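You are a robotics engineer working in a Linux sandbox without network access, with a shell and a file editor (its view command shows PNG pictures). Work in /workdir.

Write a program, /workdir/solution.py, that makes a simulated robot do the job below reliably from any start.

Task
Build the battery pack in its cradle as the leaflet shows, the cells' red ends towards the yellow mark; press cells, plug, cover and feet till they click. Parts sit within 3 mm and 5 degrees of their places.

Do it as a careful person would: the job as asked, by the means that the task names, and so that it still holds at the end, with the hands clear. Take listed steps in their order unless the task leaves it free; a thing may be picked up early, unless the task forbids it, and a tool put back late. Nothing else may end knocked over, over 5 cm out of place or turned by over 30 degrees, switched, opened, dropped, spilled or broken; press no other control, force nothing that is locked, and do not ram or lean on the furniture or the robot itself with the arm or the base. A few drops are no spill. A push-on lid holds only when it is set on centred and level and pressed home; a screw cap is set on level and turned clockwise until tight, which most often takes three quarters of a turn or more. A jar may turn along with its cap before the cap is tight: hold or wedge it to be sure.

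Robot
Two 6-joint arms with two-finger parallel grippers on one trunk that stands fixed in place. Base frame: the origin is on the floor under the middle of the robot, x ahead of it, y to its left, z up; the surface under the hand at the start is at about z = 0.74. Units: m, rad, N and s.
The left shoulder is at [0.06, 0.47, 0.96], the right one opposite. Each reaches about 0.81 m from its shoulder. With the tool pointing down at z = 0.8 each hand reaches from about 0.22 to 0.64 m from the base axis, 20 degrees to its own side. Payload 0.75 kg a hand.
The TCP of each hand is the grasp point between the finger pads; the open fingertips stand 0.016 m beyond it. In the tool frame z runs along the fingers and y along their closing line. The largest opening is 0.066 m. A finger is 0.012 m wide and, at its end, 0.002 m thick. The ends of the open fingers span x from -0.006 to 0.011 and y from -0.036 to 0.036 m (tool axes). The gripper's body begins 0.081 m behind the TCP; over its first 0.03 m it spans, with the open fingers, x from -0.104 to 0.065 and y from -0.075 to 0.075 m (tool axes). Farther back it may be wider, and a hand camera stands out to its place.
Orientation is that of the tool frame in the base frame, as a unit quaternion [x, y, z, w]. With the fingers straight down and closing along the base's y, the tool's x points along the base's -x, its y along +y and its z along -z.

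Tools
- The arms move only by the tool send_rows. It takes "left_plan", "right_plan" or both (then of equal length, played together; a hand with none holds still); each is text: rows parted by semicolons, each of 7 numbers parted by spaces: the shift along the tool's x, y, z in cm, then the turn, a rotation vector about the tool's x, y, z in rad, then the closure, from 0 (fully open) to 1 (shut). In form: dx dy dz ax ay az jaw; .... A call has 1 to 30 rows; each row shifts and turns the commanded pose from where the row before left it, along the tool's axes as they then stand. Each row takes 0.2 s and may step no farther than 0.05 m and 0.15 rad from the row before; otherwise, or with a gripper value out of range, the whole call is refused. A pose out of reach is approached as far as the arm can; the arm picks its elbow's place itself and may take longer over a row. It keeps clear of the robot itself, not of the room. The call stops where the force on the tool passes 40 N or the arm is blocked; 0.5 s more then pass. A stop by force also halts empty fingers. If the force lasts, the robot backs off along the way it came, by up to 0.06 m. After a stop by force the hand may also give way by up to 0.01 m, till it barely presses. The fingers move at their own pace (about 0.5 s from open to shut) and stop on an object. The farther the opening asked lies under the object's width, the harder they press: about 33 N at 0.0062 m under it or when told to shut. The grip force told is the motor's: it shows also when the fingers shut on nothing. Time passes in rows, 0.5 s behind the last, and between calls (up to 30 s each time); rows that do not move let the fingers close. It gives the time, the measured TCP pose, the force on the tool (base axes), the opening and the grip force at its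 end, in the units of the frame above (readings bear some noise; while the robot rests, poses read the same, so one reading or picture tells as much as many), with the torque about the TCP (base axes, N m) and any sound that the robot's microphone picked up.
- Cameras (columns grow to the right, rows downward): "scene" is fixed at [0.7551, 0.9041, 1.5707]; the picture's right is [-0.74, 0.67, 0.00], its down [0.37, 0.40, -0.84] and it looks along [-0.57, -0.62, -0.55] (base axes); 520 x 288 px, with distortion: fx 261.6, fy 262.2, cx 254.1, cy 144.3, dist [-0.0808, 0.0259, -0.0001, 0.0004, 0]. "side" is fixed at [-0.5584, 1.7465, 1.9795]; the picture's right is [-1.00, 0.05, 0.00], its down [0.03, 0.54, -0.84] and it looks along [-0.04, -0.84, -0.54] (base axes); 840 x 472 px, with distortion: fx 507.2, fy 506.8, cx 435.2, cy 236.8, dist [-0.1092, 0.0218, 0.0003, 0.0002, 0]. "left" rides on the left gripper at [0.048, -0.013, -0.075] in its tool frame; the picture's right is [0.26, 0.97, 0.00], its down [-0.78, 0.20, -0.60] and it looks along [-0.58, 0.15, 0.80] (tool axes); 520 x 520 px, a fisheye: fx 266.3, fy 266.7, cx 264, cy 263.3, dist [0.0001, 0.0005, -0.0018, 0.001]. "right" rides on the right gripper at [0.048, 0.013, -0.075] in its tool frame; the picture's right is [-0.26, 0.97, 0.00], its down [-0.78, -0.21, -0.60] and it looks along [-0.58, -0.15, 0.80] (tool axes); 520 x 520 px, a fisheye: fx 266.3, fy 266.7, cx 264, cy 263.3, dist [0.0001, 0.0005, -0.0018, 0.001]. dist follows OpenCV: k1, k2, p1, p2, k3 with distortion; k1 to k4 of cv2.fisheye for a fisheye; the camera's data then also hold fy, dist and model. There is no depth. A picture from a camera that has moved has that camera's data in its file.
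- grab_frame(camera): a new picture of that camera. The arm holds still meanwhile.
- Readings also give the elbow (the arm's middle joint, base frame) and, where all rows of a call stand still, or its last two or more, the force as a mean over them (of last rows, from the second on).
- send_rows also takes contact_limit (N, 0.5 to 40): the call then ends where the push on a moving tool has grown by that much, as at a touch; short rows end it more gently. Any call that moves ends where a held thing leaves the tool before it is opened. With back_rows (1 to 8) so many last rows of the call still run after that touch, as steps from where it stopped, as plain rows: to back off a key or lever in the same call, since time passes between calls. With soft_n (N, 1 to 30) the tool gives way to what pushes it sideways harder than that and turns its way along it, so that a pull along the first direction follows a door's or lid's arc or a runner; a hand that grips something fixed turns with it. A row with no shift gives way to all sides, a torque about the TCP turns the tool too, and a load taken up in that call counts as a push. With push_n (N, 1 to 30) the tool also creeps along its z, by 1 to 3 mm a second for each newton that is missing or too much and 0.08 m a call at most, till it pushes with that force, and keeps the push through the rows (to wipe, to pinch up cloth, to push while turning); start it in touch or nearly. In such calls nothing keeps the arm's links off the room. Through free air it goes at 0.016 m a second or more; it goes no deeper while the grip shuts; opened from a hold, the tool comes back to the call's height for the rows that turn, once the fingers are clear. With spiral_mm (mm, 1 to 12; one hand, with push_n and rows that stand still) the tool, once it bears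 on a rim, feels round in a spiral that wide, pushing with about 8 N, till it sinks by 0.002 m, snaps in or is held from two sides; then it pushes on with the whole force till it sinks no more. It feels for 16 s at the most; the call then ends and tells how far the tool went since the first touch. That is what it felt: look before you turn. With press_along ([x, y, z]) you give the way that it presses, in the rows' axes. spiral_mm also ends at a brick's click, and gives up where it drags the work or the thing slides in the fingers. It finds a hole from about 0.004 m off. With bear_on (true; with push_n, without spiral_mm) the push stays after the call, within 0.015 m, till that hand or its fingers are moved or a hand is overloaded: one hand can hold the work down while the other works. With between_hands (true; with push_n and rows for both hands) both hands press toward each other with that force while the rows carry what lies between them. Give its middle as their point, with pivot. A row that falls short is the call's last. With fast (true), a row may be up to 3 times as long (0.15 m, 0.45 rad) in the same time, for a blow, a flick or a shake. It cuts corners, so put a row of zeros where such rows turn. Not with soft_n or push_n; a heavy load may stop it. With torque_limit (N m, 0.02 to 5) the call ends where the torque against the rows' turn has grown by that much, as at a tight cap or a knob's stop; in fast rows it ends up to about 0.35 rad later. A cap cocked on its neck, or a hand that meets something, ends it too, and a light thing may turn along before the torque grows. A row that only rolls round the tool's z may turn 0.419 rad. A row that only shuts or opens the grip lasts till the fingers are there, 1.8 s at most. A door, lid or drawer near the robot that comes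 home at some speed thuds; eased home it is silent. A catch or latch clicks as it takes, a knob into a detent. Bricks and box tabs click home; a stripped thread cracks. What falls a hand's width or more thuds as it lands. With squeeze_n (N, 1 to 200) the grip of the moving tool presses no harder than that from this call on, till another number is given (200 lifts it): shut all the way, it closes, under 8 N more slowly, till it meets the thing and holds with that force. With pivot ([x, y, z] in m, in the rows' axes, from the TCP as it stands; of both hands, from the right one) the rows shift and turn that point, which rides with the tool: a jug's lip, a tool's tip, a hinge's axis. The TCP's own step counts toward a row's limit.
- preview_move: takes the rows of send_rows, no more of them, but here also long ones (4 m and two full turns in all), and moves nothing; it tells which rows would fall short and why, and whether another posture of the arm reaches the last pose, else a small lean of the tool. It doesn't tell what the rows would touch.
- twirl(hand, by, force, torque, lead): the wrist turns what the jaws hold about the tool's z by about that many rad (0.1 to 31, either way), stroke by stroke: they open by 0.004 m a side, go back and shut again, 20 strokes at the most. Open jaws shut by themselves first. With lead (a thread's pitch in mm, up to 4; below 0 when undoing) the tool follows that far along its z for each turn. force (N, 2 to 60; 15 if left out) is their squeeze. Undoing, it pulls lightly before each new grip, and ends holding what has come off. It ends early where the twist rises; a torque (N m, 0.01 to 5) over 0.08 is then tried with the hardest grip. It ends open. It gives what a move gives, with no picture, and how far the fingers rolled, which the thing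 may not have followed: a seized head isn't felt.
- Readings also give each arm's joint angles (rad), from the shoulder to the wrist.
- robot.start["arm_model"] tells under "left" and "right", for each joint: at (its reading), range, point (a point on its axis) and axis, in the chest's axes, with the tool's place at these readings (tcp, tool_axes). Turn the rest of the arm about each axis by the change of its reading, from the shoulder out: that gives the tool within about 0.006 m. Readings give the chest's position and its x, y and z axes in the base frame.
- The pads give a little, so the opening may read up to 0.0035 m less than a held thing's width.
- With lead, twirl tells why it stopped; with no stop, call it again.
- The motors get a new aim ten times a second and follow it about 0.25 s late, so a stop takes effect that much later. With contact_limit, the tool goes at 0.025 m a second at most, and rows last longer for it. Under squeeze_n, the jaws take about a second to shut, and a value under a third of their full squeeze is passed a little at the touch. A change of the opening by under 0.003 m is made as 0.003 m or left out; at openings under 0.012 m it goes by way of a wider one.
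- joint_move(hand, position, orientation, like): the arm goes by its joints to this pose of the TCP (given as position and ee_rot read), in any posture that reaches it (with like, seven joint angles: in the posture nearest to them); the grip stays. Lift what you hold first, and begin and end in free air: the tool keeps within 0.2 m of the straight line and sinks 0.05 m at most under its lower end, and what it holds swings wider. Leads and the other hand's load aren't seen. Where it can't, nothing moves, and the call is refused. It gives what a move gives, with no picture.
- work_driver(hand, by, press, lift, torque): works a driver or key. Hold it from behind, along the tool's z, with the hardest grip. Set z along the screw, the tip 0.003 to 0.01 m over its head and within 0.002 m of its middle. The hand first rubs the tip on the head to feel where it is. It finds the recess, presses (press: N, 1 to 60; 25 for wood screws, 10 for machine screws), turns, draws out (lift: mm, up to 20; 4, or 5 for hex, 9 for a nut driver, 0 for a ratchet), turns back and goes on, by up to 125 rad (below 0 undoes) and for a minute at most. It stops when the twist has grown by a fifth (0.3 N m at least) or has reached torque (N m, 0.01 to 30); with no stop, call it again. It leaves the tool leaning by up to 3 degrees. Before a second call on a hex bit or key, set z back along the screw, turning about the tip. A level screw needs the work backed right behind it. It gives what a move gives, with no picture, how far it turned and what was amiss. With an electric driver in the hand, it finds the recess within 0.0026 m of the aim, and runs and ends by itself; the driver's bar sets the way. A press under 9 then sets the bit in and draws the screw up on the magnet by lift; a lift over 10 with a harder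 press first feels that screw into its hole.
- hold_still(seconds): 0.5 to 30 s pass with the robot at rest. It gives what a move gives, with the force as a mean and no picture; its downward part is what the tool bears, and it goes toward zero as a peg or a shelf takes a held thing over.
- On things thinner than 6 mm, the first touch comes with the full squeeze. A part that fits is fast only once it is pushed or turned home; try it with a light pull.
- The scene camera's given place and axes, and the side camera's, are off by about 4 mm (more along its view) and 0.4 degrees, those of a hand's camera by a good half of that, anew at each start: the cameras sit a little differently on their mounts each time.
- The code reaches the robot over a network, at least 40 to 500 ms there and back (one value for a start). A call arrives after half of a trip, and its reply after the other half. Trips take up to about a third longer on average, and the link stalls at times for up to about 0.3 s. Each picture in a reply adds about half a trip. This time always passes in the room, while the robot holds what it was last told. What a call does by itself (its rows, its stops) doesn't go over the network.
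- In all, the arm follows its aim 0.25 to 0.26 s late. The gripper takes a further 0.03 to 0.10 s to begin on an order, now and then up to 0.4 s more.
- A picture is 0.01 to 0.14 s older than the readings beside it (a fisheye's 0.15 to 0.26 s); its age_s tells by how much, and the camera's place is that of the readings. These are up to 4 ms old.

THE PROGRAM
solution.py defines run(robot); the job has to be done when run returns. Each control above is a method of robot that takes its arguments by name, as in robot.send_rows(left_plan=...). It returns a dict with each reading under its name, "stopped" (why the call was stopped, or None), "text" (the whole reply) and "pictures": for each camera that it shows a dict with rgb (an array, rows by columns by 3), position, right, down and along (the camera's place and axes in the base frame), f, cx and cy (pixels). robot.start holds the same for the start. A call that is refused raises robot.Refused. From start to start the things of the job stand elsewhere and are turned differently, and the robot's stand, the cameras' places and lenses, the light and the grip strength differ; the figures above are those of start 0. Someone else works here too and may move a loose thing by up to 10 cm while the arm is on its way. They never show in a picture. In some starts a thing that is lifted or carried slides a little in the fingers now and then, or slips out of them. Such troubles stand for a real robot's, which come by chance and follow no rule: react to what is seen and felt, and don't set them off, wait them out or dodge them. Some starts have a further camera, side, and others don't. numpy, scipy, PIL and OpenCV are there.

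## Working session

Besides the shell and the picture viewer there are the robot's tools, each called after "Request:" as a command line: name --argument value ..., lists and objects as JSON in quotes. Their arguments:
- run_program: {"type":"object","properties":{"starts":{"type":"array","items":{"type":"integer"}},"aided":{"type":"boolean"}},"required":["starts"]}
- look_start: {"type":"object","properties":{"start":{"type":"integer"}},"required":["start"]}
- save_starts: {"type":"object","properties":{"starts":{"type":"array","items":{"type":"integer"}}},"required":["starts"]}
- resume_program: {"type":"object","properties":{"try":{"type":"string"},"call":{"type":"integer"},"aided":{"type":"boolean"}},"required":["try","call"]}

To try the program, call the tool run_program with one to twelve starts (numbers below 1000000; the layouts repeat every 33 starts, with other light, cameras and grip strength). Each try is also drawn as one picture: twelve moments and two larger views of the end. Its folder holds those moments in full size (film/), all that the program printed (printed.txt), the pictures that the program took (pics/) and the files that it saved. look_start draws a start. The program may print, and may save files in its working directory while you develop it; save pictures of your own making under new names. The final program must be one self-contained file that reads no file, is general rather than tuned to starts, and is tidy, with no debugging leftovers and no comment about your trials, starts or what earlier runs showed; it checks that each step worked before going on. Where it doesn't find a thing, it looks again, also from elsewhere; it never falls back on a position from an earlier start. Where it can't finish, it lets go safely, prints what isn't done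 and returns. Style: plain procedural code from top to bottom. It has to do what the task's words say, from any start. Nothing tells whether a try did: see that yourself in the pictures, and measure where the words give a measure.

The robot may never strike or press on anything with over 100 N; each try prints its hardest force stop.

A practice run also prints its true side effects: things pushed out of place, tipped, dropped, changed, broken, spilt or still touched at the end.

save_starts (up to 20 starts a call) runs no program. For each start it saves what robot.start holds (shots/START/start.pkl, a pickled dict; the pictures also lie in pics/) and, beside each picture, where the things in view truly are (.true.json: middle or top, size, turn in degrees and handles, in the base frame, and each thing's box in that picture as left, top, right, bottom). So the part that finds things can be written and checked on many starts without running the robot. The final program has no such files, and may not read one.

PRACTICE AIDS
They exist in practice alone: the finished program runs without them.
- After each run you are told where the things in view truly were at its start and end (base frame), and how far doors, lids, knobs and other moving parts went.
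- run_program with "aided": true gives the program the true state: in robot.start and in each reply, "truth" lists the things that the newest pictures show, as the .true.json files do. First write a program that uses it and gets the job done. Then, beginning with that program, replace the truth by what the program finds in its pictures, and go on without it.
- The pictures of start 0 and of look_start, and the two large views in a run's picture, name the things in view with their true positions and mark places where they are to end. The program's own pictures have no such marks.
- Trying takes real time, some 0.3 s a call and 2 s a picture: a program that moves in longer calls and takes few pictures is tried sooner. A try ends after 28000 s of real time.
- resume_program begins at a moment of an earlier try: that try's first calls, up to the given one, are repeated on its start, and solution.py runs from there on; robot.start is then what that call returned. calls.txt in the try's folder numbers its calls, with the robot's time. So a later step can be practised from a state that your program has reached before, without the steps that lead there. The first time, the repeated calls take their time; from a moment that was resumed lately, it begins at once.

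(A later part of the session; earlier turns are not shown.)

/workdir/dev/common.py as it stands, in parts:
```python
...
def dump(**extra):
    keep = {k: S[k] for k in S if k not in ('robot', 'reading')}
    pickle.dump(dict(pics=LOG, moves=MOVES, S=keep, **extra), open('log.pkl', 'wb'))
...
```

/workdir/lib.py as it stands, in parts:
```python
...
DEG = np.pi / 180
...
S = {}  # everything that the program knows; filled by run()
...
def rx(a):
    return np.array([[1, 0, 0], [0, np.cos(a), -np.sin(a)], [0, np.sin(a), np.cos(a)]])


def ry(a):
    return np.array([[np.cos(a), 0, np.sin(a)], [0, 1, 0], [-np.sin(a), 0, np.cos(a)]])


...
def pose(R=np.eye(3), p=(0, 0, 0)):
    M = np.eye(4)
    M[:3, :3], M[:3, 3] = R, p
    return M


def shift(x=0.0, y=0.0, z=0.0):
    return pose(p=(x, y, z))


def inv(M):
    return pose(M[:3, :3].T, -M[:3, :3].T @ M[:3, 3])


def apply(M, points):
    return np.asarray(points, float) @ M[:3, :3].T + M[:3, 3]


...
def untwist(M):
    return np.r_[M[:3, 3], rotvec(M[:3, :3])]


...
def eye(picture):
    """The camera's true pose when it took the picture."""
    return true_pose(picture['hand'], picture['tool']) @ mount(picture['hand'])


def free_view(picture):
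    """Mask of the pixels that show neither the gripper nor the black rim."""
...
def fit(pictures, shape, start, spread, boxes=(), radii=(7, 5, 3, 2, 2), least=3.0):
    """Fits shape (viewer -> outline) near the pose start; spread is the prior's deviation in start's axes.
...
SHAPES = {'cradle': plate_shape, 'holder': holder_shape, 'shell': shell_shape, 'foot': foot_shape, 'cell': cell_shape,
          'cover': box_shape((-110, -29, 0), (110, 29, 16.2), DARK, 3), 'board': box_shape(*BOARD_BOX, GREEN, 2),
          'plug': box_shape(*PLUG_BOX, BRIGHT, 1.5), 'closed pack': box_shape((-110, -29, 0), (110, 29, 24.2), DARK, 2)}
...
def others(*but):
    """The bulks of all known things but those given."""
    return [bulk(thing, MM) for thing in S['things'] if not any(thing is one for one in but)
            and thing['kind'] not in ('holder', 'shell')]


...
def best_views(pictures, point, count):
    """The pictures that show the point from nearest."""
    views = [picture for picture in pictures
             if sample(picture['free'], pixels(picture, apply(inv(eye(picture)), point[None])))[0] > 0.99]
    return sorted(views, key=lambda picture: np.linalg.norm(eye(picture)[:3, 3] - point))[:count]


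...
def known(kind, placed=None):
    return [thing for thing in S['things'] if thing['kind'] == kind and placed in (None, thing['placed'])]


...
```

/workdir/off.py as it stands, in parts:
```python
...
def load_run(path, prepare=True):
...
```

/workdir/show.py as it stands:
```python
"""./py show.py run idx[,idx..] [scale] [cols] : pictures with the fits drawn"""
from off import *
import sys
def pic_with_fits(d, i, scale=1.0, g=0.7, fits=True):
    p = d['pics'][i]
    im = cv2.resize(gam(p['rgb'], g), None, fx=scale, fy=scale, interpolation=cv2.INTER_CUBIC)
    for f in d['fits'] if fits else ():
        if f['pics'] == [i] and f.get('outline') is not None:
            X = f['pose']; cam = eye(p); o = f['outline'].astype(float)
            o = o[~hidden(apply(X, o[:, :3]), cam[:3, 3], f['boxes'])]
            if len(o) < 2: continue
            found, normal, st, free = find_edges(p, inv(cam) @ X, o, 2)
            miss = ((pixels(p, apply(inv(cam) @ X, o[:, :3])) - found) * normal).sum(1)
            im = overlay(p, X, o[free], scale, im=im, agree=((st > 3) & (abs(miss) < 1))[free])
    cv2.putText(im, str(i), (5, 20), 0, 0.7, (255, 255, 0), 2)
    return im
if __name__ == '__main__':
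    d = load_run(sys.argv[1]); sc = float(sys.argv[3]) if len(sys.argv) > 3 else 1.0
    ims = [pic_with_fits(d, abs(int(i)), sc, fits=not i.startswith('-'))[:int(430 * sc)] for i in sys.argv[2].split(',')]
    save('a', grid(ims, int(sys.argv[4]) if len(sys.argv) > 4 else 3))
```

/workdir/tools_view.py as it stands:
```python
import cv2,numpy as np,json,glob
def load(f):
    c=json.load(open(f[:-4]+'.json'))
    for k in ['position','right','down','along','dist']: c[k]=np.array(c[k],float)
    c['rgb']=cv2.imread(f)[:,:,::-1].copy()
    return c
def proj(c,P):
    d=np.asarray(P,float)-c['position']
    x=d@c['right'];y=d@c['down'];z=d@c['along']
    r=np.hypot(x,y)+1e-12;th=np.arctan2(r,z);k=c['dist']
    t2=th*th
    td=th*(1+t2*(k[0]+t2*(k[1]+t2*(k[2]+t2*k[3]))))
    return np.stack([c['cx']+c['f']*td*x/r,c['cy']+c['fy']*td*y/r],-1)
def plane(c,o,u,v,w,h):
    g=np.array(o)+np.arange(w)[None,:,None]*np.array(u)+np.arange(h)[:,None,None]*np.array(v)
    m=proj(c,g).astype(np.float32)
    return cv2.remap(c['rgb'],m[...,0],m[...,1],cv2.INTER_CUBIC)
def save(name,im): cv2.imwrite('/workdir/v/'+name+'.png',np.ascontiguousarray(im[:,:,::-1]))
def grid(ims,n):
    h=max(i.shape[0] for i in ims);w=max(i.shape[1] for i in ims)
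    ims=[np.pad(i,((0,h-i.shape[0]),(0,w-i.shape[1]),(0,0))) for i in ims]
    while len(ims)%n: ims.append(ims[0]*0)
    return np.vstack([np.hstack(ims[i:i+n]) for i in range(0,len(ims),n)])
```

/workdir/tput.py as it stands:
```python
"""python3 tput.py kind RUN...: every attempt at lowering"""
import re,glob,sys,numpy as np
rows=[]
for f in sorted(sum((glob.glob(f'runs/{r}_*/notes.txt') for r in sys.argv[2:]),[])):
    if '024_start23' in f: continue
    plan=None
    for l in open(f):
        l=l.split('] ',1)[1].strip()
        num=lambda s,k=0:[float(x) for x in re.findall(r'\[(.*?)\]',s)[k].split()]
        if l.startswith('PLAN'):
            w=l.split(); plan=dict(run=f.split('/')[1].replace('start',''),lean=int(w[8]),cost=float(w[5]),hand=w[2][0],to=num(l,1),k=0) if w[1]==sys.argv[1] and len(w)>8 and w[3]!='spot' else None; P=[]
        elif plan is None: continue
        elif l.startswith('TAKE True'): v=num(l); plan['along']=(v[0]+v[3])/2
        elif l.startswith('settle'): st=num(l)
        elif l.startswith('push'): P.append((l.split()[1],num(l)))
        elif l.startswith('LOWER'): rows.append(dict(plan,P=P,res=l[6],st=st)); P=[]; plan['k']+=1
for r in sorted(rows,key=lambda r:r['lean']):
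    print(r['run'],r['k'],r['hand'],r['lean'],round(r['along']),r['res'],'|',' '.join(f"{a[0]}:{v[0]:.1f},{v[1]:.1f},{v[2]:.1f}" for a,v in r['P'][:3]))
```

```bash
cd /workdir; cat > ttilt.py <<'E'
from off import *
import sys
def tilts():
    out=[shift(0,-0.029*s+0.002*s)@pose(rx(8*s*DEG))@shift(0,0.029*s) for s in (1,-1)]
    out+=[shift(-0.11*e)@pose(ry(-2.2*e*DEG))@shift(0.11*e) for e in (1,-1)]
    return out
rows=[]
for run in sorted(sum((glob.glob(f'runs/{r}*') for r in sys.argv[2:]),[])):
    try: d=load_run(run,False)
    except Exception as e: print(run,e); continue
    for f in d['fits']:
        if len(f['pics'])==1 and np.allclose(f['spread'][:3],[0.0009,0.0006,0.0002]):
            p=dict(d['pics'][f['pics'][0]])
            p['smooth']=cv2.GaussianBlur(p['rgb'].astype(np.float32),(0,0),0.7); p['free']=free_view(p)
            closed=f['outline'][:,2].max()>0.023
            shape=SHAPES['closed pack' if closed else 'shell']
            lev=fit([p],shape,f['start'],f['spread'],f['boxes'],(6,4,3,2,2))
            rs=[fit([p],shape,f['start']@T,[0.002,0.002,0.002,0.04,0.012,0.012],f['boxes'],(9,6,4,3,2,2)) for T in tilts()]
            cs=np.array([[x,y,0] for x in (-.105,.105) for y in (-.029,.029)])
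            rows.append((run[5:],f['pics'][0],closed,lev['count'],lev['in view'],[(r['count'],r['in view'],apply(inv(f['start'])@r['pose'],cs)[:,2]*1000,untwist(inv(f['start'])@r['pose'])) for r in rs]))
pickle.dump(rows,open(sys.argv[1],'wb'))
E
(./py ttilt.py /tmp/a.pkl 030_ &  ./py ttilt.py /tmp/b.pkl 029_ 024_ ; wait) 2>&1 | tail
cat > ttilt2.py <<'E'
import pickle,numpy as np
np.set_printoptions(linewidth=200,suppress=True,precision=1)
R=pickle.load(open('/tmp/a.pkl','rb'))+pickle.load(open('/tmp/b.pkl','rb'))
print(len(R))
n=0
for run,i,closed,c,v,rs in R:
    if run in('024_start23','029_start72') or run=='029_start56' and i>90 or run=='030_start106' and i>104: continue
    rs=[r for r in rs if r[2].max()>4.5]
    b=max(rs,key=lambda r:r[0],default=None)
    if b and b[0]>1.0*c or c<0.55*v:
        n+=1
        if n<60: print(run,i,'C' if closed else 'o',c,v,f'{c/v:.2f}',*((b[0],b[1],f'{b[0]/b[1]:.2f}',b[2]) if b else ()))
print(n)
E
python3 ttilt2.py
```

```text
1027
030_start100 43 o 51 51 1.00 52 52 1.00 [-1.1  7.1 -2.5  5.7]
030_start100 60 o 70 74 0.95 86 113 0.76 [ 8.8  6.5  2.  -0.2]
030_start100 61 o 68 72 0.94 74 111 0.67 [9.2 9.3 0.4 0.6]
030_start100 68 o 77 86 0.90 80 93 0.86 [-2.1  7.2 -2.3  7. ]
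030_start101 61 o 43 47 0.91 53 81 0.65 [ 0.   7.9 -1.5  6.4]
030_start101 66 o 63 63 1.00 66 95 0.69 [ 5.9  6.1 -0.1  0.1]
030_start101 67 o 58 58 1.00 62 101 0.61 [7.3 7.4 0.1 0.1]
030_start101 87 o 69 69 1.00 72 72 1.00 [ 0.1  8.3 -0.9  7.2]
030_start101 89 o 63 63 1.00 64 65 0.98 [ 0.2  8.2 -0.8  7.3]
030_start101 91 o 85 85 1.00 87 90 0.97 [-0.4  7.8 -1.   7.2]
030_start101 105 C 131 131 1.00 140 140 1.00 [-0.6  6.5 -0.9  6.2]
030_start101 107 C 198 209 0.95 222 228 0.97 [-0.5  5.1 -0.6  5. ]
030_start102 63 o 60 98 0.61 63 101 0.62 [-0.  -0.6  7.9  7.4]
030_start102 74 o 67 99 0.68 99 117 0.85 [7.5 6.  1.7 0.2]
030_start102 75 o 30 62 0.48 81 115 0.70 [9.2 9.2 0.2 0.2]
030_start102 81 o 51 51 1.00 52 52 1.00 [ 7.  -1.9  6.5 -2.3]
030_start102 86 o 84 84 1.00 85 86 0.99 [ 7.6 -0.8  7.7 -0.7]
030_start102 88 o 120 123 0.98 122 135 0.90 [ 6.4 -0.7  7.  -0.1]
030_start103 62 o 72 81 0.89 74 81 0.91 [-2.4  6.4 -2.1  6.7]
030_start103 67 o 58 58 1.00 69 106 0.65 [ 8.8  9.2 -0.1  0.3]
030_start103 89 o 85 86 0.99 87 91 0.96 [-0.1  8.1 -0.7  7.5]
030_start103 103 C 213 251 0.85 223 251 0.89 [-3.8  3.6 -2.8  4.5]
030_start104 92 o 30 30 1.00 32 60 0.53 [8.1 8.  0.2 0.2]
030_start104 99 o 153 159 0.96 154 169 0.91 [ 6.7 -1.9  7.9 -0.7]
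030_start104 120 o 57 59 0.97 58 61 0.95 [ 4.8 -3.5  4.2 -4.1]
030_start104 131 C 154 169 0.91 157 165 0.95 [ 5.1 -3.4  5.9 -2.7]
030_start104 133 C 197 260 0.76 203 238 0.85 [-1.3  5.4 -1.8  4.9]
030_start104 137 C 101 121 0.83 112 133 0.84 [-1.5  7.1 -1.1  7.5]
030_start104 139 C 150 278 0.54 274 278 0.99 [ 6.2 -0.   6.3  0.1]
030_start105 51 o 59 75 0.79 61 78 0.78 [-3.7  4.9 -2.9  5.7]
030_start105 63 o 43 43 1.00 44 66 0.67 [ 5.4  3.6  0.8 -1. ]
030_start105 64 o 36 36 1.00 37 57 0.65 [-0.6 -0.   6.9  7.5]
030_start105 80 o 84 84 1.00 85 85 1.00 [ 7.3 -1.   6.9 -1.4]
030_start105 107 C 99 220 0.45 162 221 0.73 [0.6 8.4 1.9 9.6]
030_start105 108 C 102 212 0.48 148 204 0.73 [0.7 8.6 1.6 9.4]
030_start105 109 C 130 261 0.50 197 262 0.75 [0.4 8.3 1.4 9.3]
030_start105 118 C 173 186 0.93 179 218 0.82 [-1.3  5.7 -2.2  4.8]
030_start105 119 C 162 181 0.90 167 206 0.81 [-1.4  5.7 -2.3  4.8]
030_start105 120 C 198 215 0.92 213 238 0.89 [-2.2  4.6 -1.9  4.9]
030_start106 76 o 133 139 0.96 134 146 0.92 [-0.3  8.3 -0.9  7.7]
030_start106 81 o 43 45 0.96 46 78 0.59 [-1.1  6.3 -0.6  6.9]
030_start106 92 o 69 74 0.93 75 83 0.90 [ 6.5 -1.9  6.7 -1.7]
030_start106 93 o 69 76 0.91 70 79 0.89 [ 5.7 -2.5  6.2 -2. ]
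030_start106 95 o 30 87 0.34 68 115 0.59 [11.6  2.8 10.1  1.2]
030_start106 96 o 69 194 0.36 155 180 0.86 [5.4 5.7 0.5 0.8]
030_start106 100 o 29 82 0.35 81 81 1.00 [5.8 5.8 0.8 0.8]
030_start106 101 o 25 74 0.34 74 75 0.99 [9.7 2.6 7.1 0.1]
030_start106 102 o 152 160 0.95 159 168 0.95 [ 6.1 -0.1  6.3  0.1]
030_start107 61 o 77 83 0.93 78 88 0.89 [ 7.2 -2.2  6.9 -2.5]
030_start107 66 o 58 65 0.89 59 68 0.87 [ 6.7 -2.2  6.6 -2.3]
030_start107 67 o 122 130 0.94 126 134 0.94 [ 6.6 -2.2  6.9 -1.8]
030_start107 71 o 63 64 0.98 80 86 0.93 [ 4.8  4.3  0.5 -0.1]
030_start107 72 o 57 58 0.98 68 101 0.67 [9.9 8.5 1.7 0.3]
030_start107 73 o 141 147 0.96 151 165 0.92 [ 5.3 -0.4  5.5 -0.2]
030_start107 77 o 64 64 1.00 73 113 0.65 [8.8 8.9 0.2 0.3]
030_start107 78 o 58 58 1.00 70 103 0.68 [10.2  9.1  1.4  0.3]
030_start107 121 C 200 214 0.93 207 238 0.87 [-1.   5.6 -1.1  5.5]
030_start107 130 C 151 170 0.89 163 201 0.81 [-2.2  5.1 -2.3  5.1]
030_start107 131 C 152 172 0.88 162 200 0.81 [-1.8  6.  -2.   5.7]
196
```

```bash
cd /workdir; grep "|10[5-9]\]" runs/030_start105/notes.txt | cut -c1-150 | grep -v "settle\|push"; ./py show.py runs/030_start105 107,109 1.3 2; cp v/a.png v/b.png;  ./py show.py runs/030_start104 139,138 1.3 2; python3 -c "
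from PIL import Image
a,b=Image.open('v/b.png'),Image.open('v/a.png')
c=Image.new('RGB',(a.width,a.height*2)); c.paste(a,(0,0)); c.paste(b,(0,a.height)); c.save('v/a.png')"
```

```text
[765|105]  track True [ 0.3  0.2  0.  -0.1  0.   0.1] 50 0.83
[771|106]  grip True [-0.1 -0.5 -0.  -0.1  0.1  0.2] [(38, 0.95), (0, 0.0), (38, 0.95), (0, 0.0)] w 21.8
[771|106] TAKE True [ 0.1  5.1  5.8  0.1 -3.6  7.2]
[777|107]  grip True [-0.1 -0.1  0.   0.   0.   0.1] [(15, 0.37), (22, 0.56), (15, 0.37), (22, 0.56)] w 21.8
[777|107]  station [-0.4  0.4  0.4  0.   0.   0. ] play [0. 0. 0.] [(104, 0.97), (99, 0.45)]
[778|108]  grip True [-0.1 -0.   0.1  0.1  0.   0.1] [(15, 0.37), (39, 1.0), (15, 0.37), (39, 1.0)] w 21.8
[778|108]  station [-1.1  0.1  0.6  0.   0.1 -0.2] play [-0.6 -0.4 -0.1] [(101, 0.97), (102, 0.48)]
[790|108]   SAID heard: snap
[790|108] LOWER True clicks 1
[795|109]  station [ 0.2  0.5  0.9 -0.   0.  -0. ] play [ 0.6 -0.   0.1] [(108, 1.0), (130, 0.5)]
[795|109] PUT foot True
[795|109] PLAN foot right spot cost 2.7 lean 0 0 from [ 457.5 -400.6  737.7] to [405. -60. 740.]
```

View /workdir/v/a.png

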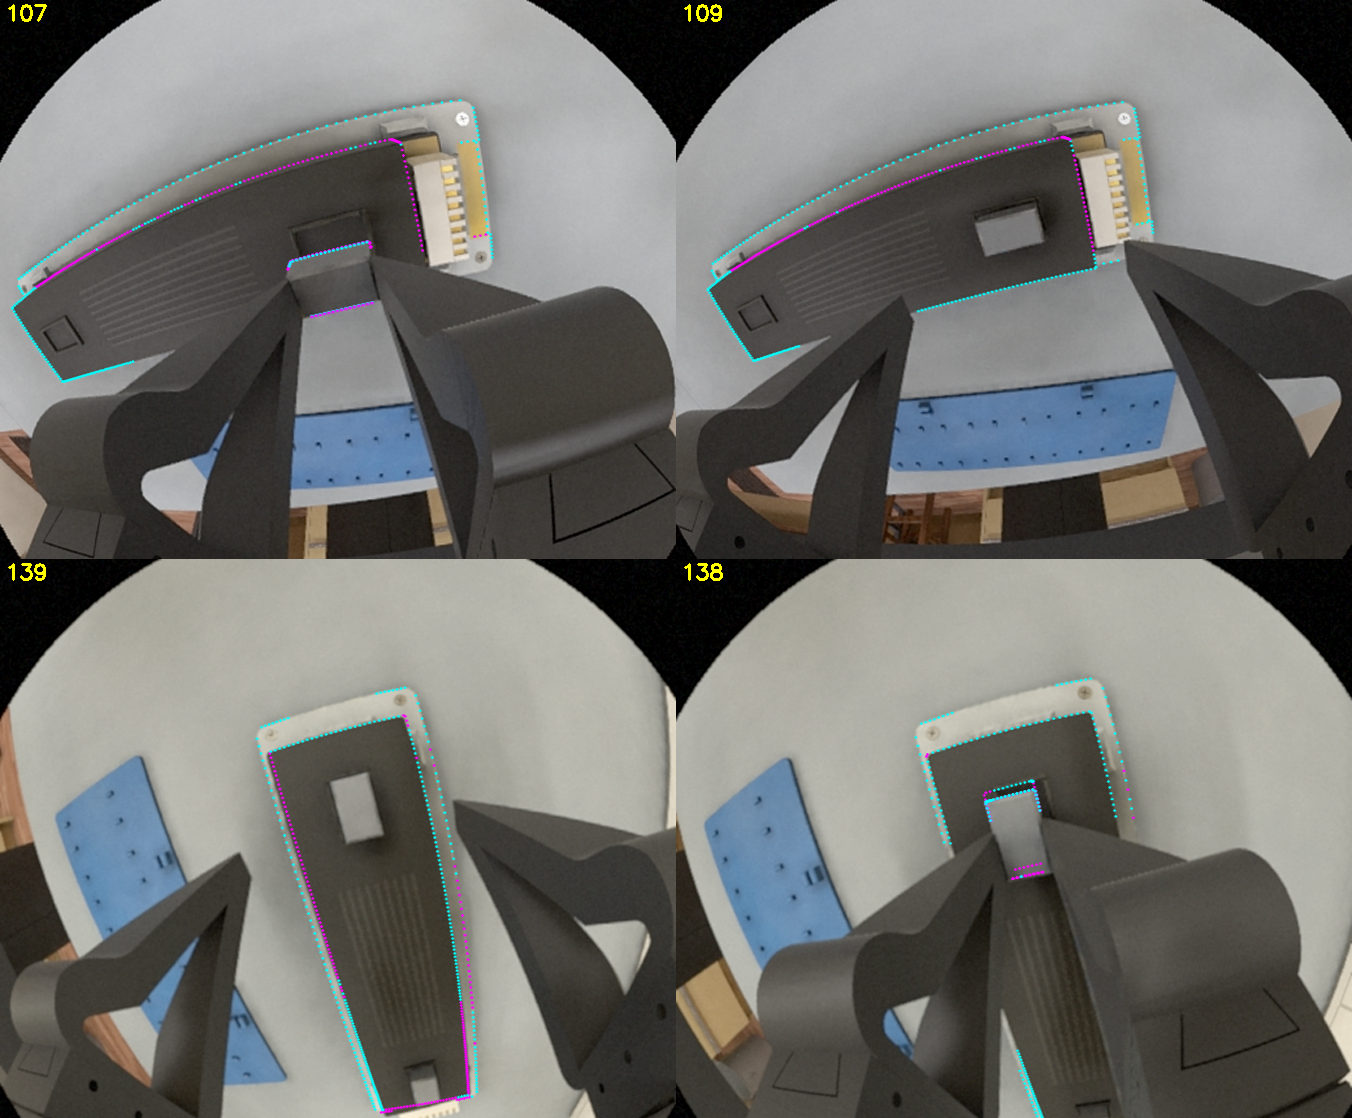

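```bash
cd /workdir; cat > ttilt3.py <<'E'
from off import *
import sys,re
TILTS=[shift(0,-0.027*s)@pose(rx(6*s*DEG))@shift(0,0.029*s) for s in (1,-1)]+[shift(-0.11*e)@pose(ry(-1.6*e*DEG))@shift(0.11*e) for e in (1,-1)]
cs=np.array([[x,y,0] for x in (-.105,.105) for y in (-.029,.029)])
for run in sorted(sum((glob.glob(f'runs/{r}*') for r in sys.argv[1:]),[])):
    idx=[int(m) for m in re.findall(r'\|(\d+)\] SURVEY',open(run+'/notes.txt').read())][1:5]
    if not idx: continue
    d=load_run(run,False)
    for i in idx:
        P=[dict(p) for p in d['pics'][i-7:i+1]]
        S['things']=[t for t in P[-1]['things'] if t['placed']]
        if not known('shell',True): continue
        for p in P: p['smooth']=cv2.GaussianBlur(p['rgb'].astype(np.float32),(0,0),0.7); p['free']=free_view(p)
        X=known('shell')[0]['pose']; closed=bool(known('cover',True))
        shape=SHAPES['closed pack' if closed else 'shell']
        V=best_views(P,X[:3,3],5); boxes=others(*known('cradle'),*known('cover',True))
        lev=fit(V,shape,X,[0.001,0.001,0.0004,0.003,0.002,0.005],boxes,(5,3,2,2))
        rs=[fit(V,shape,X@T,[0.002,0.002,0.002,0.05,0.015,0.012],boxes,(6,4,3,2,2)) for T in [np.eye(4)]+TILTS]
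        b=max(rs,key=lambda r:r['count'])
        print(run[5:],i,'C' if closed else 'o',len(known('cell',True)),lev['count'],f"{lev['share']:.2f}",'|',b['count'],f"{b['share']:.2f}",apply(inv(X)@b['pose'],cs)[:,2]*1000)
E
(./py ttilt3.py 030_ 029_start7[5-9] > /tmp/a.txt &  ./py ttilt3.py 029_start5 029_start6 029_start7[0-2] >/tmp/b.txt; wait) 2>&1 | tail -5; cat /tmp/a.txt /tmp/b.txt
```

```text
029_start75 50 o 1 584 0.86 | 586 0.86 [ 0.26 -0.34  0.21 -0.39]
029_start75 73 o 3 530 0.89 | 547 0.90 [ 1.22  1.81 -0.47  0.12]
029_start75 84 o 3 497 0.88 | 497 0.88 [1.81 1.67 0.23 0.08]
029_start77 83 o 4 812 0.90 | 833 0.90 [ 1.88  1.13  0.73 -0.03]
029_start77 102 o 5 795 0.95 | 799 0.95 [1.35 0.52 0.84 0.01]
029_start77 113 o 5 790 0.94 | 794 0.94 [ 1.62  0.84  0.76 -0.02]
029_start78 47 o 1 724 0.85 | 727 0.86 [ 0.73 -0.39  0.27 -0.85]
029_start78 64 o 2 571 0.75 | 590 0.77 [0.43 1.39 0.05 1.02]
029_start78 75 o 2 604 0.76 | 614 0.77 [ 0.09  1.36 -0.03  1.24]
029_start78 86 o 2 613 0.78 | 617 0.79 [0.35 0.55 0.06 0.26]
029_start79 96 o 3 784 0.87 | 799 0.88 [ 2.45  1.75  0.03 -0.66]
029_start79 107 o 3 766 0.88 | 797 0.89 [ 2.47  1.75  0.07 -0.65]
030_start106 112 o 6 491 0.67 | 712 0.90 [7.52 1.7  6.22 0.4 ]
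030_start106 126 o 6 589 0.81 | 724 0.92 [ 7.86  1.52  6.07 -0.27]
030_start106 140 o 6 547 0.74 | 713 0.87 [9.13 2.99 6.8  0.66]
030_start108 32 o 0 662 0.85 | 666 0.85 [ 0.56 -1.09  1.   -0.65]
030_start110 46 o 0 1060 0.85 | 1082 0.85 [ 1.48 -0.48  1.17 -0.79]
029_start56 49 o 0 864 0.80 | 873 0.81 [ 0.55 -1.19 -0.05 -1.78]
029_start56 59 o 0 869 0.79 | 866 0.79 [ 0.35 -1.14 -0.14 -1.63]
029_start56 82 o 2 751 0.79 | 766 0.79 [ 0.56  0.24 -0.46 -0.78]
029_start62 55 o 1 787 0.83 | 791 0.83 [ 1.53  0.52 -0.06 -1.08]
029_start62 67 o 2 787 0.89 | 786 0.89 [ 1.36 -0.44  0.26 -1.55]
029_start62 78 o 2 746 0.85 | 749 0.85 [ 0.74  0.16 -0.28 -0.87]
029_start65 51 o 0 985 0.85 | 984 0.85 [ 1.4   0.94  0.32 -0.14]
029_start65 68 o 1 937 0.86 | 941 0.87 [ 1.58  0.33  0.78 -0.48]
029_start65 85 o 2 838 0.88 | 843 0.88 [1.34 1.56 0.07 0.3 ]
029_start70 66 o 2 776 0.89 | 777 0.89 [ 0.61 -0.4   0.05 -0.96]
029_start70 77 o 2 746 0.86 | 749 0.86 [-0.14 -1.04 -0.32 -1.23]
029_start70 88 o 2 756 0.87 | 761 0.87 [ 1.   -0.23  0.14 -1.09]
029_start71 66 o 2 766 0.86 | 772 0.87 [ 1.02 -0.04  0.28 -0.77]
029_start71 78 o 3 710 0.86 | 719 0.87 [ 0.84  0.16  0.01 -0.67]
029_start71 89 o 3 735 0.89 | 739 0.90 [ 1.38  0.17  0.53 -0.68]
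029_start72 67 o 3 750 0.91 | 761 0.92 [ 2.12  1.45  0.47 -0.2 ]
029_start72 78 o 4 66 0.08 | 82 0.10 [5.09 5.44 2.   2.35]
029_start72 89 o 4 49 0.06 | 82 0.09 [2.96 3.25 8.52 8.81]
```

```bash
cd /workdir; python3 tput.py shell 024 029 030 | cut -c1-100; grep -h "offset" runs/030*/notes.txt | head -14 | cut -c1-80
```

```text
024_26 0 l 0 16 T | 3:1.9,2.8,4.9 8:2.1,1.4,2.1 s:1.0,1.0,0.5
024_28 0 l 0 -1 T | 3:0.8,0.9,2.0 8:1.0,1.1,0.1
030_103 0 l 0 -31 T | 3:0.2,-0.7,0.1 8:0.3,-0.7,0.1
030_108 0 l 0 14 T | 3:-0.7,-0.4,0.5 8:-0.4,-0.2,0.3
030_109 0 l 0 0 T | 3:0.8,1.3,2.2 8:0.4,1.0,-0.1
024_34 0 l 6 -78 T | 3:1.1,1.0,0.4 8:1.2,1.1,0.4
029_62 0 l 6 -44 T | 3:0.4,0.0,1.2 8:0.3,0.1,1.1
029_70 0 l 6 0 T | 3:0.2,0.2,0.7 8:0.4,0.6,0.4
029_71 0 r 6 -29 T | 3:-0.8,0.5,1.0 8:-0.4,0.3,-0.3
029_75 0 l 6 14 T | 3:1.0,0.9,0.2 8:1.0,1.1,0.2
029_78 0 l 6 -15 T | 3:0.2,0.1,0.2 8:0.6,0.2,-0.1
030_100 0 l 6 -75 T | 3:0.6,0.7,0.5 8:0.8,0.9,0.1
030_101 0 l 6 -16 T | 3:1.2,0.6,2.6 8:0.8,-0.1,-0.1
030_99 0 r 6 -1 T | 3:-1.1,1.7,5.4 8:-0.3,1.4,2.6 s:1.2,0.1,1.3
024_29 0 l 11 30 T | 3:-0.1,0.1,0.9 8:-0.1,-0.1,0.9
030_102 0 r 11 -2 T | 3:-0.9,0.6,4.9 8:-1.0,0.6,4.3 s:-0.1,-0.1,0.7
030_107 0 l 11 -45 T | 3:-0.1,1.0,0.1 8:-0.1,1.1,0.0
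024_25 0 l 18 -61 T | 3:1.3,-0.1,2.0 8:1.3,0.2,2.0 s:0.8,-0.2,0.6
024_31 0 l 18 -60 T | 3:0.9,0.6,-0.1 8:0.9,0.7,-0.2
029_56 0 l 18 -16 T | 3:1.0,1.3,4.5 8:-0.1,-0.3,0.8
029_72 0 r 18 17 T | 3:0.0,0.1,1.5 8:-0.2,0.3,1.3 s:-0.9,1.8,1.6
030_105 0 l 18 -14 T | 3:0.3,0.0,0.8 8:0.7,0.5,0.8
029_65 0 l 24 -44 T | 3:1.0,0.1,0.7 8:1.0,0.3,1.0
024_24 0 l 29 -30 T | 3:1.5,0.9,0.4 8:1.6,1.0,0.3 s:0.8,1.9,0.0
029_77 0 l 29 -61 T | 3:-0.1,-0.1,-0.3 8:0.0,0.1,-0.3
030_102 0 r 29 73 F | 3:0.4,0.2,4.3 8:0.4,0.4,3.9 s:0.6,-4.3,1.1
030_102 1 r 29 73 T | 3:-3.9,2.1,6.3 8:-4.3,2.1,5.5 s:-1.5,-2.0,1.4
030_104 0 l 29 -59 F | 3:2.9,1.5,5.4 8:4.8,1.0,1.8 s:4.5,-5.8,2.2
030_104 1 l 29 -59 F | 3:2.3,1.2,5.6 8:2.1,1.0,4.9 s:3.2,1.8,3.4
030_104 2 l 29 -59 F | 3:-0.1,0.6,1.5 8:-0.2,0.4,1.3 s:-2.2,-2.9,4.3
030_104 3 l 29 -59 F | 3:1.7,1.0,5.5 8:1.3,0.2,2.5 s:-0.6,-3.9,3.5
030_104 0 l 29 -59 F | 3:2.6,1.5,4.7 8:3.6,0.6,1.0 s:1.4,1.2,1.6
030_104 1 l 29 -59 F | 3:1.9,2.4,6.0 8:2.9,2.8,6.1 s:3.7,-2.6,-1.0
030_104 2 l 29 -59 T | 3:0.2,0.0,1.6 8:0.2,0.2,1.5 s:-0.0,-0.3,1.0
030_110 0 l 29 -75 T | 3:0.9,1.0,-0.4 8:1.1,1.3,-0.5 s:0.5,0.5,-0.9
030_99 0 l 29 -59 T | 3:1.0,0.4,0.7 8:1.0,0.7,0.7
024_36 0 r 36 74 F | 3:-2.3,2.4,6.1 8:-3.7,1.7,5.6 s:0.1,-9.6,2.7
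024_36 1 r 36 74 F | 3:-1.9,1.2,6.0 8:-2.8,1.3,5.3 s:-0.3,-7.1,2.7
024_36 2 r 36 74 T | 3:-1.1,0.6,5.2 8:-1.4,0.7,4.5 s:-0.2,-1.2,0.3
029_79 0 l 36 -59 F | 3:0.2,0.8,1.2 8:0.1,0.7,1.2 s:0.3,0.6,1.6
029_79 1 l 36 -59 F | 3:2.0,1.7,5.8 8:2.2,1.6,5.7 s:3.9,0.0,2.2
029_79 2 l 36 -59 T | 3:-0.1,0.2,1.4 8:0.0,0.2,1.6 s:-1.2,-1.6,1.7
030_106 0 l 36 -58 F | 3:4.5,1.3,6.3 8:5.7,-0.7,2.1 s:5.6,1.8,2.5
030_106 1 l 36 -58 F | 3:1.2,0.8,2.8 8:1.1,0.7,2.9 s:1.9,8.0,3.4
030_106 2 l 36 -58 F | 3:4.3,1.3,5.2 8:5.6,0.4,1.5 s:1.4,-0.7,2.3
030_106 3 l 36 -58 F | 3:0.7,0.0,2.6 8:0.7,-0.0,2.9 s:-1.0,-2.3,5.0
030_106 0 l 36 -59 T | 3:0.5,-0.1,3.9 8:0.1,-1.3,0.6
[243|32]  offset [-0.2  0.4  0.  -0.3 -0.2 -0.1] 240 0.97
[507|74]  offset [-0.4  0.6  0.   2.3 -0.1 -0. ] 136 0.96
[277|32]  offset [-0.3  0.5 -0.2 -0.7 -0.4 -0.1] 236 0.94
[562|74]  offset [-0.6  1.   0.   2.2 -0.1 -0.1] 137 0.96
[311|29]  offset [-3.2  0.3  3.6  0.1  1.1  0.2] 246 0.98
[380|35]  offset [-0.1  0.8  0.5  0.  -0.2  0. ] 266 0.93
[685|76]  offset [-3.5  0.7  8.3  0.1  3.3 -2.7] 76 0.89
[770|88]  offset [0.5 1.3 0.1 3.5 0.6 0.2] 142 1.00
[1071|126]  offset [ 0.1 -0.3  1.5  0.3  0.3  1. ] 42 0.70
[305|32]  offset [-0.4  0.1  0.1 -0.2 -0.2 -0.1] 239 0.96
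[622|74]  offset [-0.1  0.9  0.   3.1 -0.3  0.1] 133 0.94
[554|57]  offset [ 0.3  0.4 -0.  -0.5  0.  -0.3] 238 0.92
[792|99]  offset [0.1 0.6 0.1 1.8 0.5 0. ] 141 0.99
[291|35]  offset [ 0.5  0.3 -0.  -0.5  0.  -0.1] 257 0.95
```

```bash
cd /workdir; for k in cover plug foot board; do echo "== $k" $(python3 tput.py $k 024 029 030 | wc -l); python3 tput.py $k 024 029 030 | grep " F \|s:" | cut -c1-100; done; python3 tput.py cover 024 029 030 | awk '{print $4,$5}' | tr '\n' ';'
```

```text
== cover 31
024_36 0 r 6 14 T | 3:-2.3,2.7,9.5 8:-2.1,2.3,6.4 s:3.2,-1.0,1.4
030_102 0 r 6 14 T | 3:-3.8,1.5,7.5 8:-4.0,1.7,7.3 s:0.7,-0.8,0.7
030_109 0 r 18 30 T | 3:-1.9,1.4,8.6 8:-2.1,1.4,8.3 s:1.7,-1.6,2.1
030_101 0 r 24 44 F | 3:-0.6,0.6,6.0 8:-0.6,0.5,5.9 s:-1.6,2.0,3.8
030_101 1 r 24 44 F | 3:-1.7,1.5,5.8 8:-1.7,1.4,5.8 s:-1.8,1.9,4.5
030_110 0 r 24 15 T | 3:-0.6,1.7,7.8 8:-0.4,1.9,7.5 s:1.6,-1.5,1.3
024_24 0 r 29 -60 F | 3:-0.7,1.0,6.4 8:-0.9,1.2,6.5 s:-1.9,2.0,3.9
024_24 1 r 29 -60 F | 3:-2.0,1.6,6.4 8:-2.0,1.6,6.4 s:-1.9,2.4,5.2
024_28 0 r 29 76 T | 3:-0.9,-1.1,6.6 8:-0.9,-1.0,6.5 s:-0.9,0.3,4.9
029_70 0 r 29 -44 T | 3:0.1,1.8,7.2 8:0.1,1.8,6.8 s:0.7,2.1,4.3
030_103 0 r 29 -44 F | 3:-1.3,1.1,5.5 8:-1.6,1.4,5.6 s:-1.3,1.4,4.1
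030_107 0 r 29 29 F | 3:-1.1,1.8,7.0 8:-1.3,2.1,6.7 s:0.1,3.4,6.1
024_26 0 r 36 -75 T | 3:-0.4,1.0,6.3 8:-0.5,0.9,6.2 s:0.0,-1.0,2.7
== plug 27
024_25 0 r 0 0 T | 3:-0.5,-0.5,6.8 8:-0.4,-0.5,6.8 s:-2.0,0.7,0.9
024_36 0 r 0 2 F | 3:-2.2,3.8,6.7 8:-2.3,3.8,6.3 s:-3.0,7.9,7.6
024_36 1 r 0 2 T | 3:-1.0,1.3,5.9 8:-1.0,1.3,5.7 s:3.0,-1.7,0.8
029_65 0 r 0 0 T | 3:-0.9,0.9,6.2 8:-1.1,1.3,6.1 s:-3.1,0.4,1.6
029_78 0 r 0 0 T | 3:-1.9,1.2,6.7 8:-2.0,1.4,6.6 s:-0.0,-0.3,1.8
030_102 0 r 0 0 T | 3:-0.7,1.2,6.5 8:-0.8,1.6,6.2 s:-0.0,-0.4,1.1
030_104 0 r 0 -1 T | 3:0.4,1.9,6.5 8:0.4,2.0,6.3 s:-1.6,2.7,2.4
029_62 0 r 6 0 T | 3:-1.3,-0.3,7.2 8:-1.4,-0.1,7.0 s:-1.6,0.8,2.3
029_70 0 r 6 -1 T | 3:-1.1,0.8,6.9 8:-1.1,1.0,6.7 s:-0.0,0.8,1.8
030_101 0 r 6 -1 F | 3:-3.0,3.0,6.6 8:-3.2,3.1,6.4 s:-0.3,1.8,6.7
030_103 0 r 6 -2 T | 3:-0.8,0.6,6.5 8:-0.7,0.6,6.5 s:1.0,-1.7,0.7
024_24 0 r 11 0 T | 3:-0.7,1.3,6.3 8:-0.8,1.3,6.4 s:0.7,-1.1,2.4
024_26 0 r 18 -2 T | 3:-0.8,2.1,6.1 8:-0.8,2.2,5.9 s:0.8,0.5,1.3
== foot 51
024_36 0 r 0 0 T | 3:-2.3,1.5,3.2 8:-2.6,1.4,2.8 s:0.8,-1.8,3.1
029_65 0 l 18 0 F | 3:1.4,0.7,1.1 8:1.3,0.8,1.1 1:1.4,0.9,1.1
== board 28
030_109 0 l 0 0 T | 3:0.6,0.8,6.0 8:0.5,1.4,5.5 s:-2.7,0.7,0.4
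029_62 0 l 6 1 T | 3:1.5,3.5,10.3 8:1.6,3.6,10.0 s:-1.0,0.3,0.7
030_100 0 l 6 16 T | 3:0.7,2.3,6.8 8:0.5,2.3,6.8 s:-1.2,1.7,2.8
030_106 0 r 6 -16 T | 3:-0.7,0.9,9.8 8:-0.9,1.0,9.6 s:0.4,-2.3,5.8
024_36 0 r 11 0 F | 3:-3.9,0.6,5.8 8:-4.1,0.6,5.5 s:-6.2,0.4,9.4
024_24 0 l 29 30 T | 3:1.6,3.4,10.3 8:1.9,3.5,10.5 s:0.4,0.4,-0.7
0 -2;0 0;0 0;0 -1;6 14;6 14;6 29;6 14;11 -1;18 15;18 30;24 44;24 -15;24 44;24 44;24 44;24 15;29 -60;29 -60;29 -60;29 76;29 30;29 -44;29 -27;29 28;29 -44;29 -44;29 29;29 29;29 -30;36 -75;
```

```bash
cd /workdir; cat > tdrift.py <<'E'
import re,glob,sys,numpy as np
np.set_printoptions(precision=2,suppress=True,linewidth=160)
B={'shell':0,'cell':4,'board':2,'plug':2,'cover':3,'foot':2}
rows={k:[] for k in B}
for f in sorted(sum((glob.glob(f'runs/{r}_*/notes.txt') for r in sys.argv[1:]),[])):
    if '024_start23' in f or '029_start56' in f or '029_start72' in f: continue
    plan=None
    for l in open(f):
        l=l.split('] ',1)[1].strip()
        num=lambda s,k=0:np.array([float(x) for x in re.findall(r'\[(.*?)\]',s)[k].split()])
        if l.startswith('PLAN'):
            w=l.split(); plan=dict(kind=w[1],lean=int(w[8]),s=1 if w[2]=='left' else -1,to=num(l,1)) if len(w)>8 and w[3]!='spot' else None; P=[]
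        elif plan is None: continue
        elif l.startswith('settle'): st=num(l)
        elif l.startswith('push'): P.append(num(l))
        elif l.startswith('LOWER'):
            if P:
                u=plan['to'][:2]-[60,470*plan['s']]; u/=np.linalg.norm(u); t=np.array([-u[1],u[0]])*plan['s']
                b=np.array([P[0][1],-P[0][0]]); e=np.array([P[-1][1],-P[-1][0]])
                rows[plan['kind']].append((b@u,b@t,P[0][2]-B[plan['kind']],st[:2]@u,st[:2]@t,st[2],plan['lean'],e@u,e@t))
            P=[]
print('first: out, tang, z-bears | settle out, tang, z | lean | last out, tang')
for k,r in rows.items():
    r=np.array(r); print(k,len(r),'med',np.median(r,0),'sd',r.std(0)[:6])
    A=np.c_[np.ones(len(r)),r[:,2],r[:,3],r[:,5]]; c=np.linalg.lstsq(A,r[:,0],rcond=None)[0]; print('    out ~ 1,z,settle out,settle z',c,'res',(r[:,0]-A@c).std().round(2))
E
python3 tdrift.py 024 029 030
```

```text
first: out, tang, z-bears | settle out, tang, z | lean | last out, tang
shell 45 med [ 1.08 -0.16  2.   -0.06  0.08 -0.4  29.    0.7  -0.11] sd [1.26 0.57 2.28 0.48 0.42 1.36]
    out ~ 1,z,settle out,settle z [ 0.3   0.42 -0.44  0.1 ] res 0.83
cell 168 med [ 0.48  0.13  1.9  -0.07 -0.02 -0.35  9.   -0.14 -0.02] sd [0.82 0.81 1.43 0.62 0.43 1.15]
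    out ~ 1,z,settle out,settle z [ 0.05  0.26  0.24 -0.11] res 0.72
board 28 med [ 0.24  0.32 -0.95 -0.14 -0.03 -0.2   6.    0.41  0.4 ] sd [1.15 0.89 3.31 0.82 0.51 1.21]
    out ~ 1,z,settle out,settle z [0.41 0.26 0.04 0.13] res 0.8
plug 27 med [ 0.99 -0.08  3.5   0.01 -0.09 -0.3   6.    0.41  0.18] sd [1.29 0.59 2.52 0.52 0.52 0.88]
    out ~ 1,z,settle out,settle z [ 0.42  0.32 -0.3   0.22] res 1.0
cover 31 med [ 0.91 -0.14 -0.2  -0.07  0.15 -0.3  24.    0.37  0.06] sd [1.17 1.03 2.53 0.43 0.32 1.19]
    out ~ 1,z,settle out,settle z [ 0.55  0.34 -0.15  0.38] res 0.67
foot 51 med [ 0.48 -0.1  -0.7  -0.17  0.13 -0.4  18.    0.41  0.14] sd [0.86 0.75 1.08 0.43 0.43 0.98]
    out ~ 1,z,settle out,settle z [ 0.56  0.13 -0.36  0.24] res 0.81
```

```bash
cd /workdir; grep -l "left the" runs/0{19,20,21,23,24,30}*/notes.txt runs/0{17,19}*/printed.txt 2>/dev/null; grep -h "left the" runs/0{21,24,30}*/notes.txt | cut -c1-120; for f in runs/030*/printed.txt; do echo $f | cut -c10-18 | tr '\n' ' '; tail -1 $f | cut -c1-200; done; grep -h " track " runs/0{24,30}*/notes.txt | grep -c False;  grep -h " grip True" runs/0{24,30}*/notes.txt | python3 -c "
import sys,re,numpy as np
r=np.array([[float(x) for x in re.findall(r'\[(.*?)\]',l)[1].split()] for l in sys.stdin]); print(len(r),(np.abs(r[:,:3]).max(1)>3).sum(),(np.abs(r[:,3:]).max(1)>5).sum())"
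```

```text
runs/019_start12/notes.txt
runs/019_start15/notes.txt
runs/021_start46/notes.txt
runs/021_start54/notes.txt
runs/024_start29/notes.txt
runs/024_start36/notes.txt
runs/030_start100/notes.txt
[285|45]   STOP stopped in row 2 (left hand): the held thing left the tool; the commanded pose is now the measured one
[199|29]   STOP stopped in row 5 (left hand): the held thing left the tool; the commanded pose is now the measured one
[114|19]   STOP stopped in row 6 (left hand): the held thing left the tool; the commanded pose is now the measured one
[232|41]   STOP stopped in row 5 (left hand): the held thing left the tool; the commanded pose is now the measured one
[434|75]   STOP stopped in row 5 (right hand): the held thing left the tool; the commanded pose is now the measured one
[291|34]   STOP stopped in row 4 (right hand): the held thing left the tool; the commanded pose is now the measured one
[410|57]   STOP stopped in row 7 (right hand): the held thing left the tool; the commanded pose is now the measured one
[494|73]   STOP stopped in row 5 (right hand): the held thing left the tool; the commanded pose is now the measured one
[784|111]   STOP stopped in row 4 (left hand): the held thing left the tool; the commanded pose is now the measured one
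start100/ S1116112 sh+ ce+ ce+ ce+ ce+ ce+ ce+ anchor spiral bo+ pl+ co+ fo+ slip fo+ clicks 10 cpu 102
start101/ S1116112 sh+ ce+ ce+ ce+ ce+ ce+ anchor spiral ce+ bo+ anchor spiral pl+ anchor spiral anchor spiral co+ fo+ fo+ clicks 10 cpu 102
start102/ S1116112 anchor spiral anchor spiral sh- anchor spiral sh+ ce+ ce+ ce+ ce+ ce+ ce- ce+ bo+ anchor spiral pl+ anchor spiral co+ fo+ POP tips+ fo+ clicks 10 cpu 102
start103/ S1116112 sh+ ce+ ce+ ce+ ce+ ce+ ce+ bo+ anchor spiral pl+ anchor spiral co+ fo+ fo+ clicks 10 cpu 101
start104/ S1116112 anchor spiral anchor spiral anchor spiral anchor spiral S1116112 sh- anchor spiral anchor spiral anchor spiral sh+ ce+ ce+ ce+ ce+ ce+ ce+ bo+ anchor spiral pl+ co+ fo+ fo+ clicks 10 cpu 124
start105/ S1116112 S1116112 sh+ ce+ ce+ ce+ ce+ ce+ ce+ bo+ pl+ co+ fo+ fo+ clicks 10 cpu 123
start106/ S1116112 anchor spiral anchor spiral anchor spiral anchor spiral S1116112 sh- sh+ ce+ ce+ ce+ ce+ ce+ anchor spiral anchor spiral ce+ anchor spiral bo- S1116012 close- S1116012 close- S1116012 close- 
start107/ S1116112 sh+ ce+ ce+ ce+ ce+ ce+ tips- ce- ce+ bo+ pl+ anchor spiral co+ fo+ fo+ clicks 10 cpu 126
start108/ S1116112 sh+ S1116112 ce+ ce+ ce+ ce+ ce+ ce+ bo+ pl+ co+ fo+ fo+ clicks 10 cpu 96
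start109/ S1116112 sh+ ce+ ce+ ce+ ce+ ce+ ce+ anchor spiral bo+ pl+ anchor spiral co+ fo+ fo+ clicks 10 cpu 95
start110/ S1116112 anchor spiral sh+ S1116112 ce+ ce+ ce+ ce+ ce+ tips+ ce+ bo+ pl+ anchor spiral co+ fo+ fo+ clicks 10 cpu 125
start99/p S1116112 sh- anchor spiral sh+ ce+ ce+ ce+ ce+ ce+ ce+ bo+ pl+ co+ fo+ fo+ clicks 10 cpu 106
12
988 12 5
```

```bash
cd /workdir; for f in $(grep -l "left the" runs/0{19,21,24,30}*/notes.txt); do echo "== $f"; grep -h -B3 -A1 "left the" $f | cut -c1-95 | grep -v "^--" | head -6; done 2>&1 | head -60
```

```text
== runs/019_start12/notes.txt
[654|107]  settle [-1.3 -0.2 -0.3] [-0.3  0.4  0.1]
[657|108]  grip True [ 0.5 -0.4  0.4  0.1  0.1 -0.2] [(133, 1.0), (132, 1.0)] w 57.0
[657|108] TAKE True [-5.5  0.4  3.6  3.3  0.4  3.1]
[660|108]   STOP stopped in row 9 (right hand): the held thing left the tool; the commanded pos
[681|116] SURVEY 1116112
== runs/019_start15/notes.txt
[68|13]  track True [ 0.1  0.1  0.2 -0.  -0.4 -0.1] 80 0.94
[70|13]  settle [-0.9 -0.7 -1.4] [-0.1  0.3  0.1]
[73|13]  settle [ 0.3  1.4 -0.5] [ 0.3 -0.1 -0. ]
[76|13]   STOP stopped in row 4 (right hand): the held thing left the tool; the commanded pose 
[98|21] SURVEY 1116112
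[396|69]  track True [ 0.5 -0.5 -0.3  0.  -0.  -0.1] 83 0.98
== runs/021_start46/notes.txt
[272|45]  grip True [ 0.8 -0.7  0.2  0.  -0.3 -0.3] [(147, 0.89), (147, 0.89)] w 57.4
[272|45] TAKE True [-70.7   0.3   6.5 -78.9   0.2   3.4]
[283|45]   STOP stopped in row 15 (left hand): the arm was blocked; the commanded pose is now t
[285|45]   STOP stopped in row 2 (left hand): the held thing left the tool; the commanded pose 
[304|53] SURVEY 0103002
== runs/021_start54/notes.txt
[193|28]  settle [ 0.8 -1.4  1.6] [-0.1 -0.1 -0.1]
[196|29]  grip True [ 0.5  0.4  0.1  0.2 -0.2  0.5] [(174, 0.95), (174, 0.95)] w 57.3
[196|29] TAKE True [-25.5  -0.1   6.4 -33.8  -0.    3.2]
[199|29]   STOP stopped in row 5 (left hand): the held thing left the tool; the commanded pose 
[222|37] SURVEY 1116112
== runs/024_start29/notes.txt
[106|18]  settle [ 0.1 -0.8  0.6] [-0.2  0.1 -0.4]
[112|19]  grip True [ 0.5 -0.2 -0.  -0.   0.2  0.1] [(41, 0.77), (46, 0.85)] w 16.8
[112|19] TAKE True [ 1.8  0.2 -4.9 -6.9  0.2 -3.6]
[114|19]   STOP stopped in row 6 (left hand): the held thing left the tool; the commanded pose 
[134|27] SURVEY 1116112
[225|41]  track True [ 0.3 -0.1  0.8  0.   0.6 -0.1] 76 0.89
== runs/024_start36/notes.txt
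[282|34]  track True [-0.1  0.1  0.  -0.   0.8 -0.2] 83 0.98
[283|34]  settle [-0.8  0.7  1.5] [-0.1 -0.1 -0. ]
[288|34]  settle [-0.  -0.5 -0.6] [-0.   0.2 -0.2]
[291|34]   STOP stopped in row 4 (right hand): the held thing left the tool; the commanded pose
[313|42] SURVEY 1116112
[404|56]  settle [1.  1.2 0.1] [-0.1  0.  -0. ]
== runs/030_start100/notes.txt
[781|111]   push 20 [1.  2.2 0.1] 28.7
[781|111] LOWER True clicks 1
[782|111]   push 1.0 [1.2 2.  0.3] 8.9
[784|111]   STOP stopped in row 4 (left hand): the held thing left the tool; the commanded pose
[786|112]  station [-1.2 -0.2  0.7  0.  -0.  -0.1] play [-0.8 -0.8 -0.2] [(99, 0.88), (204, 0.9
```

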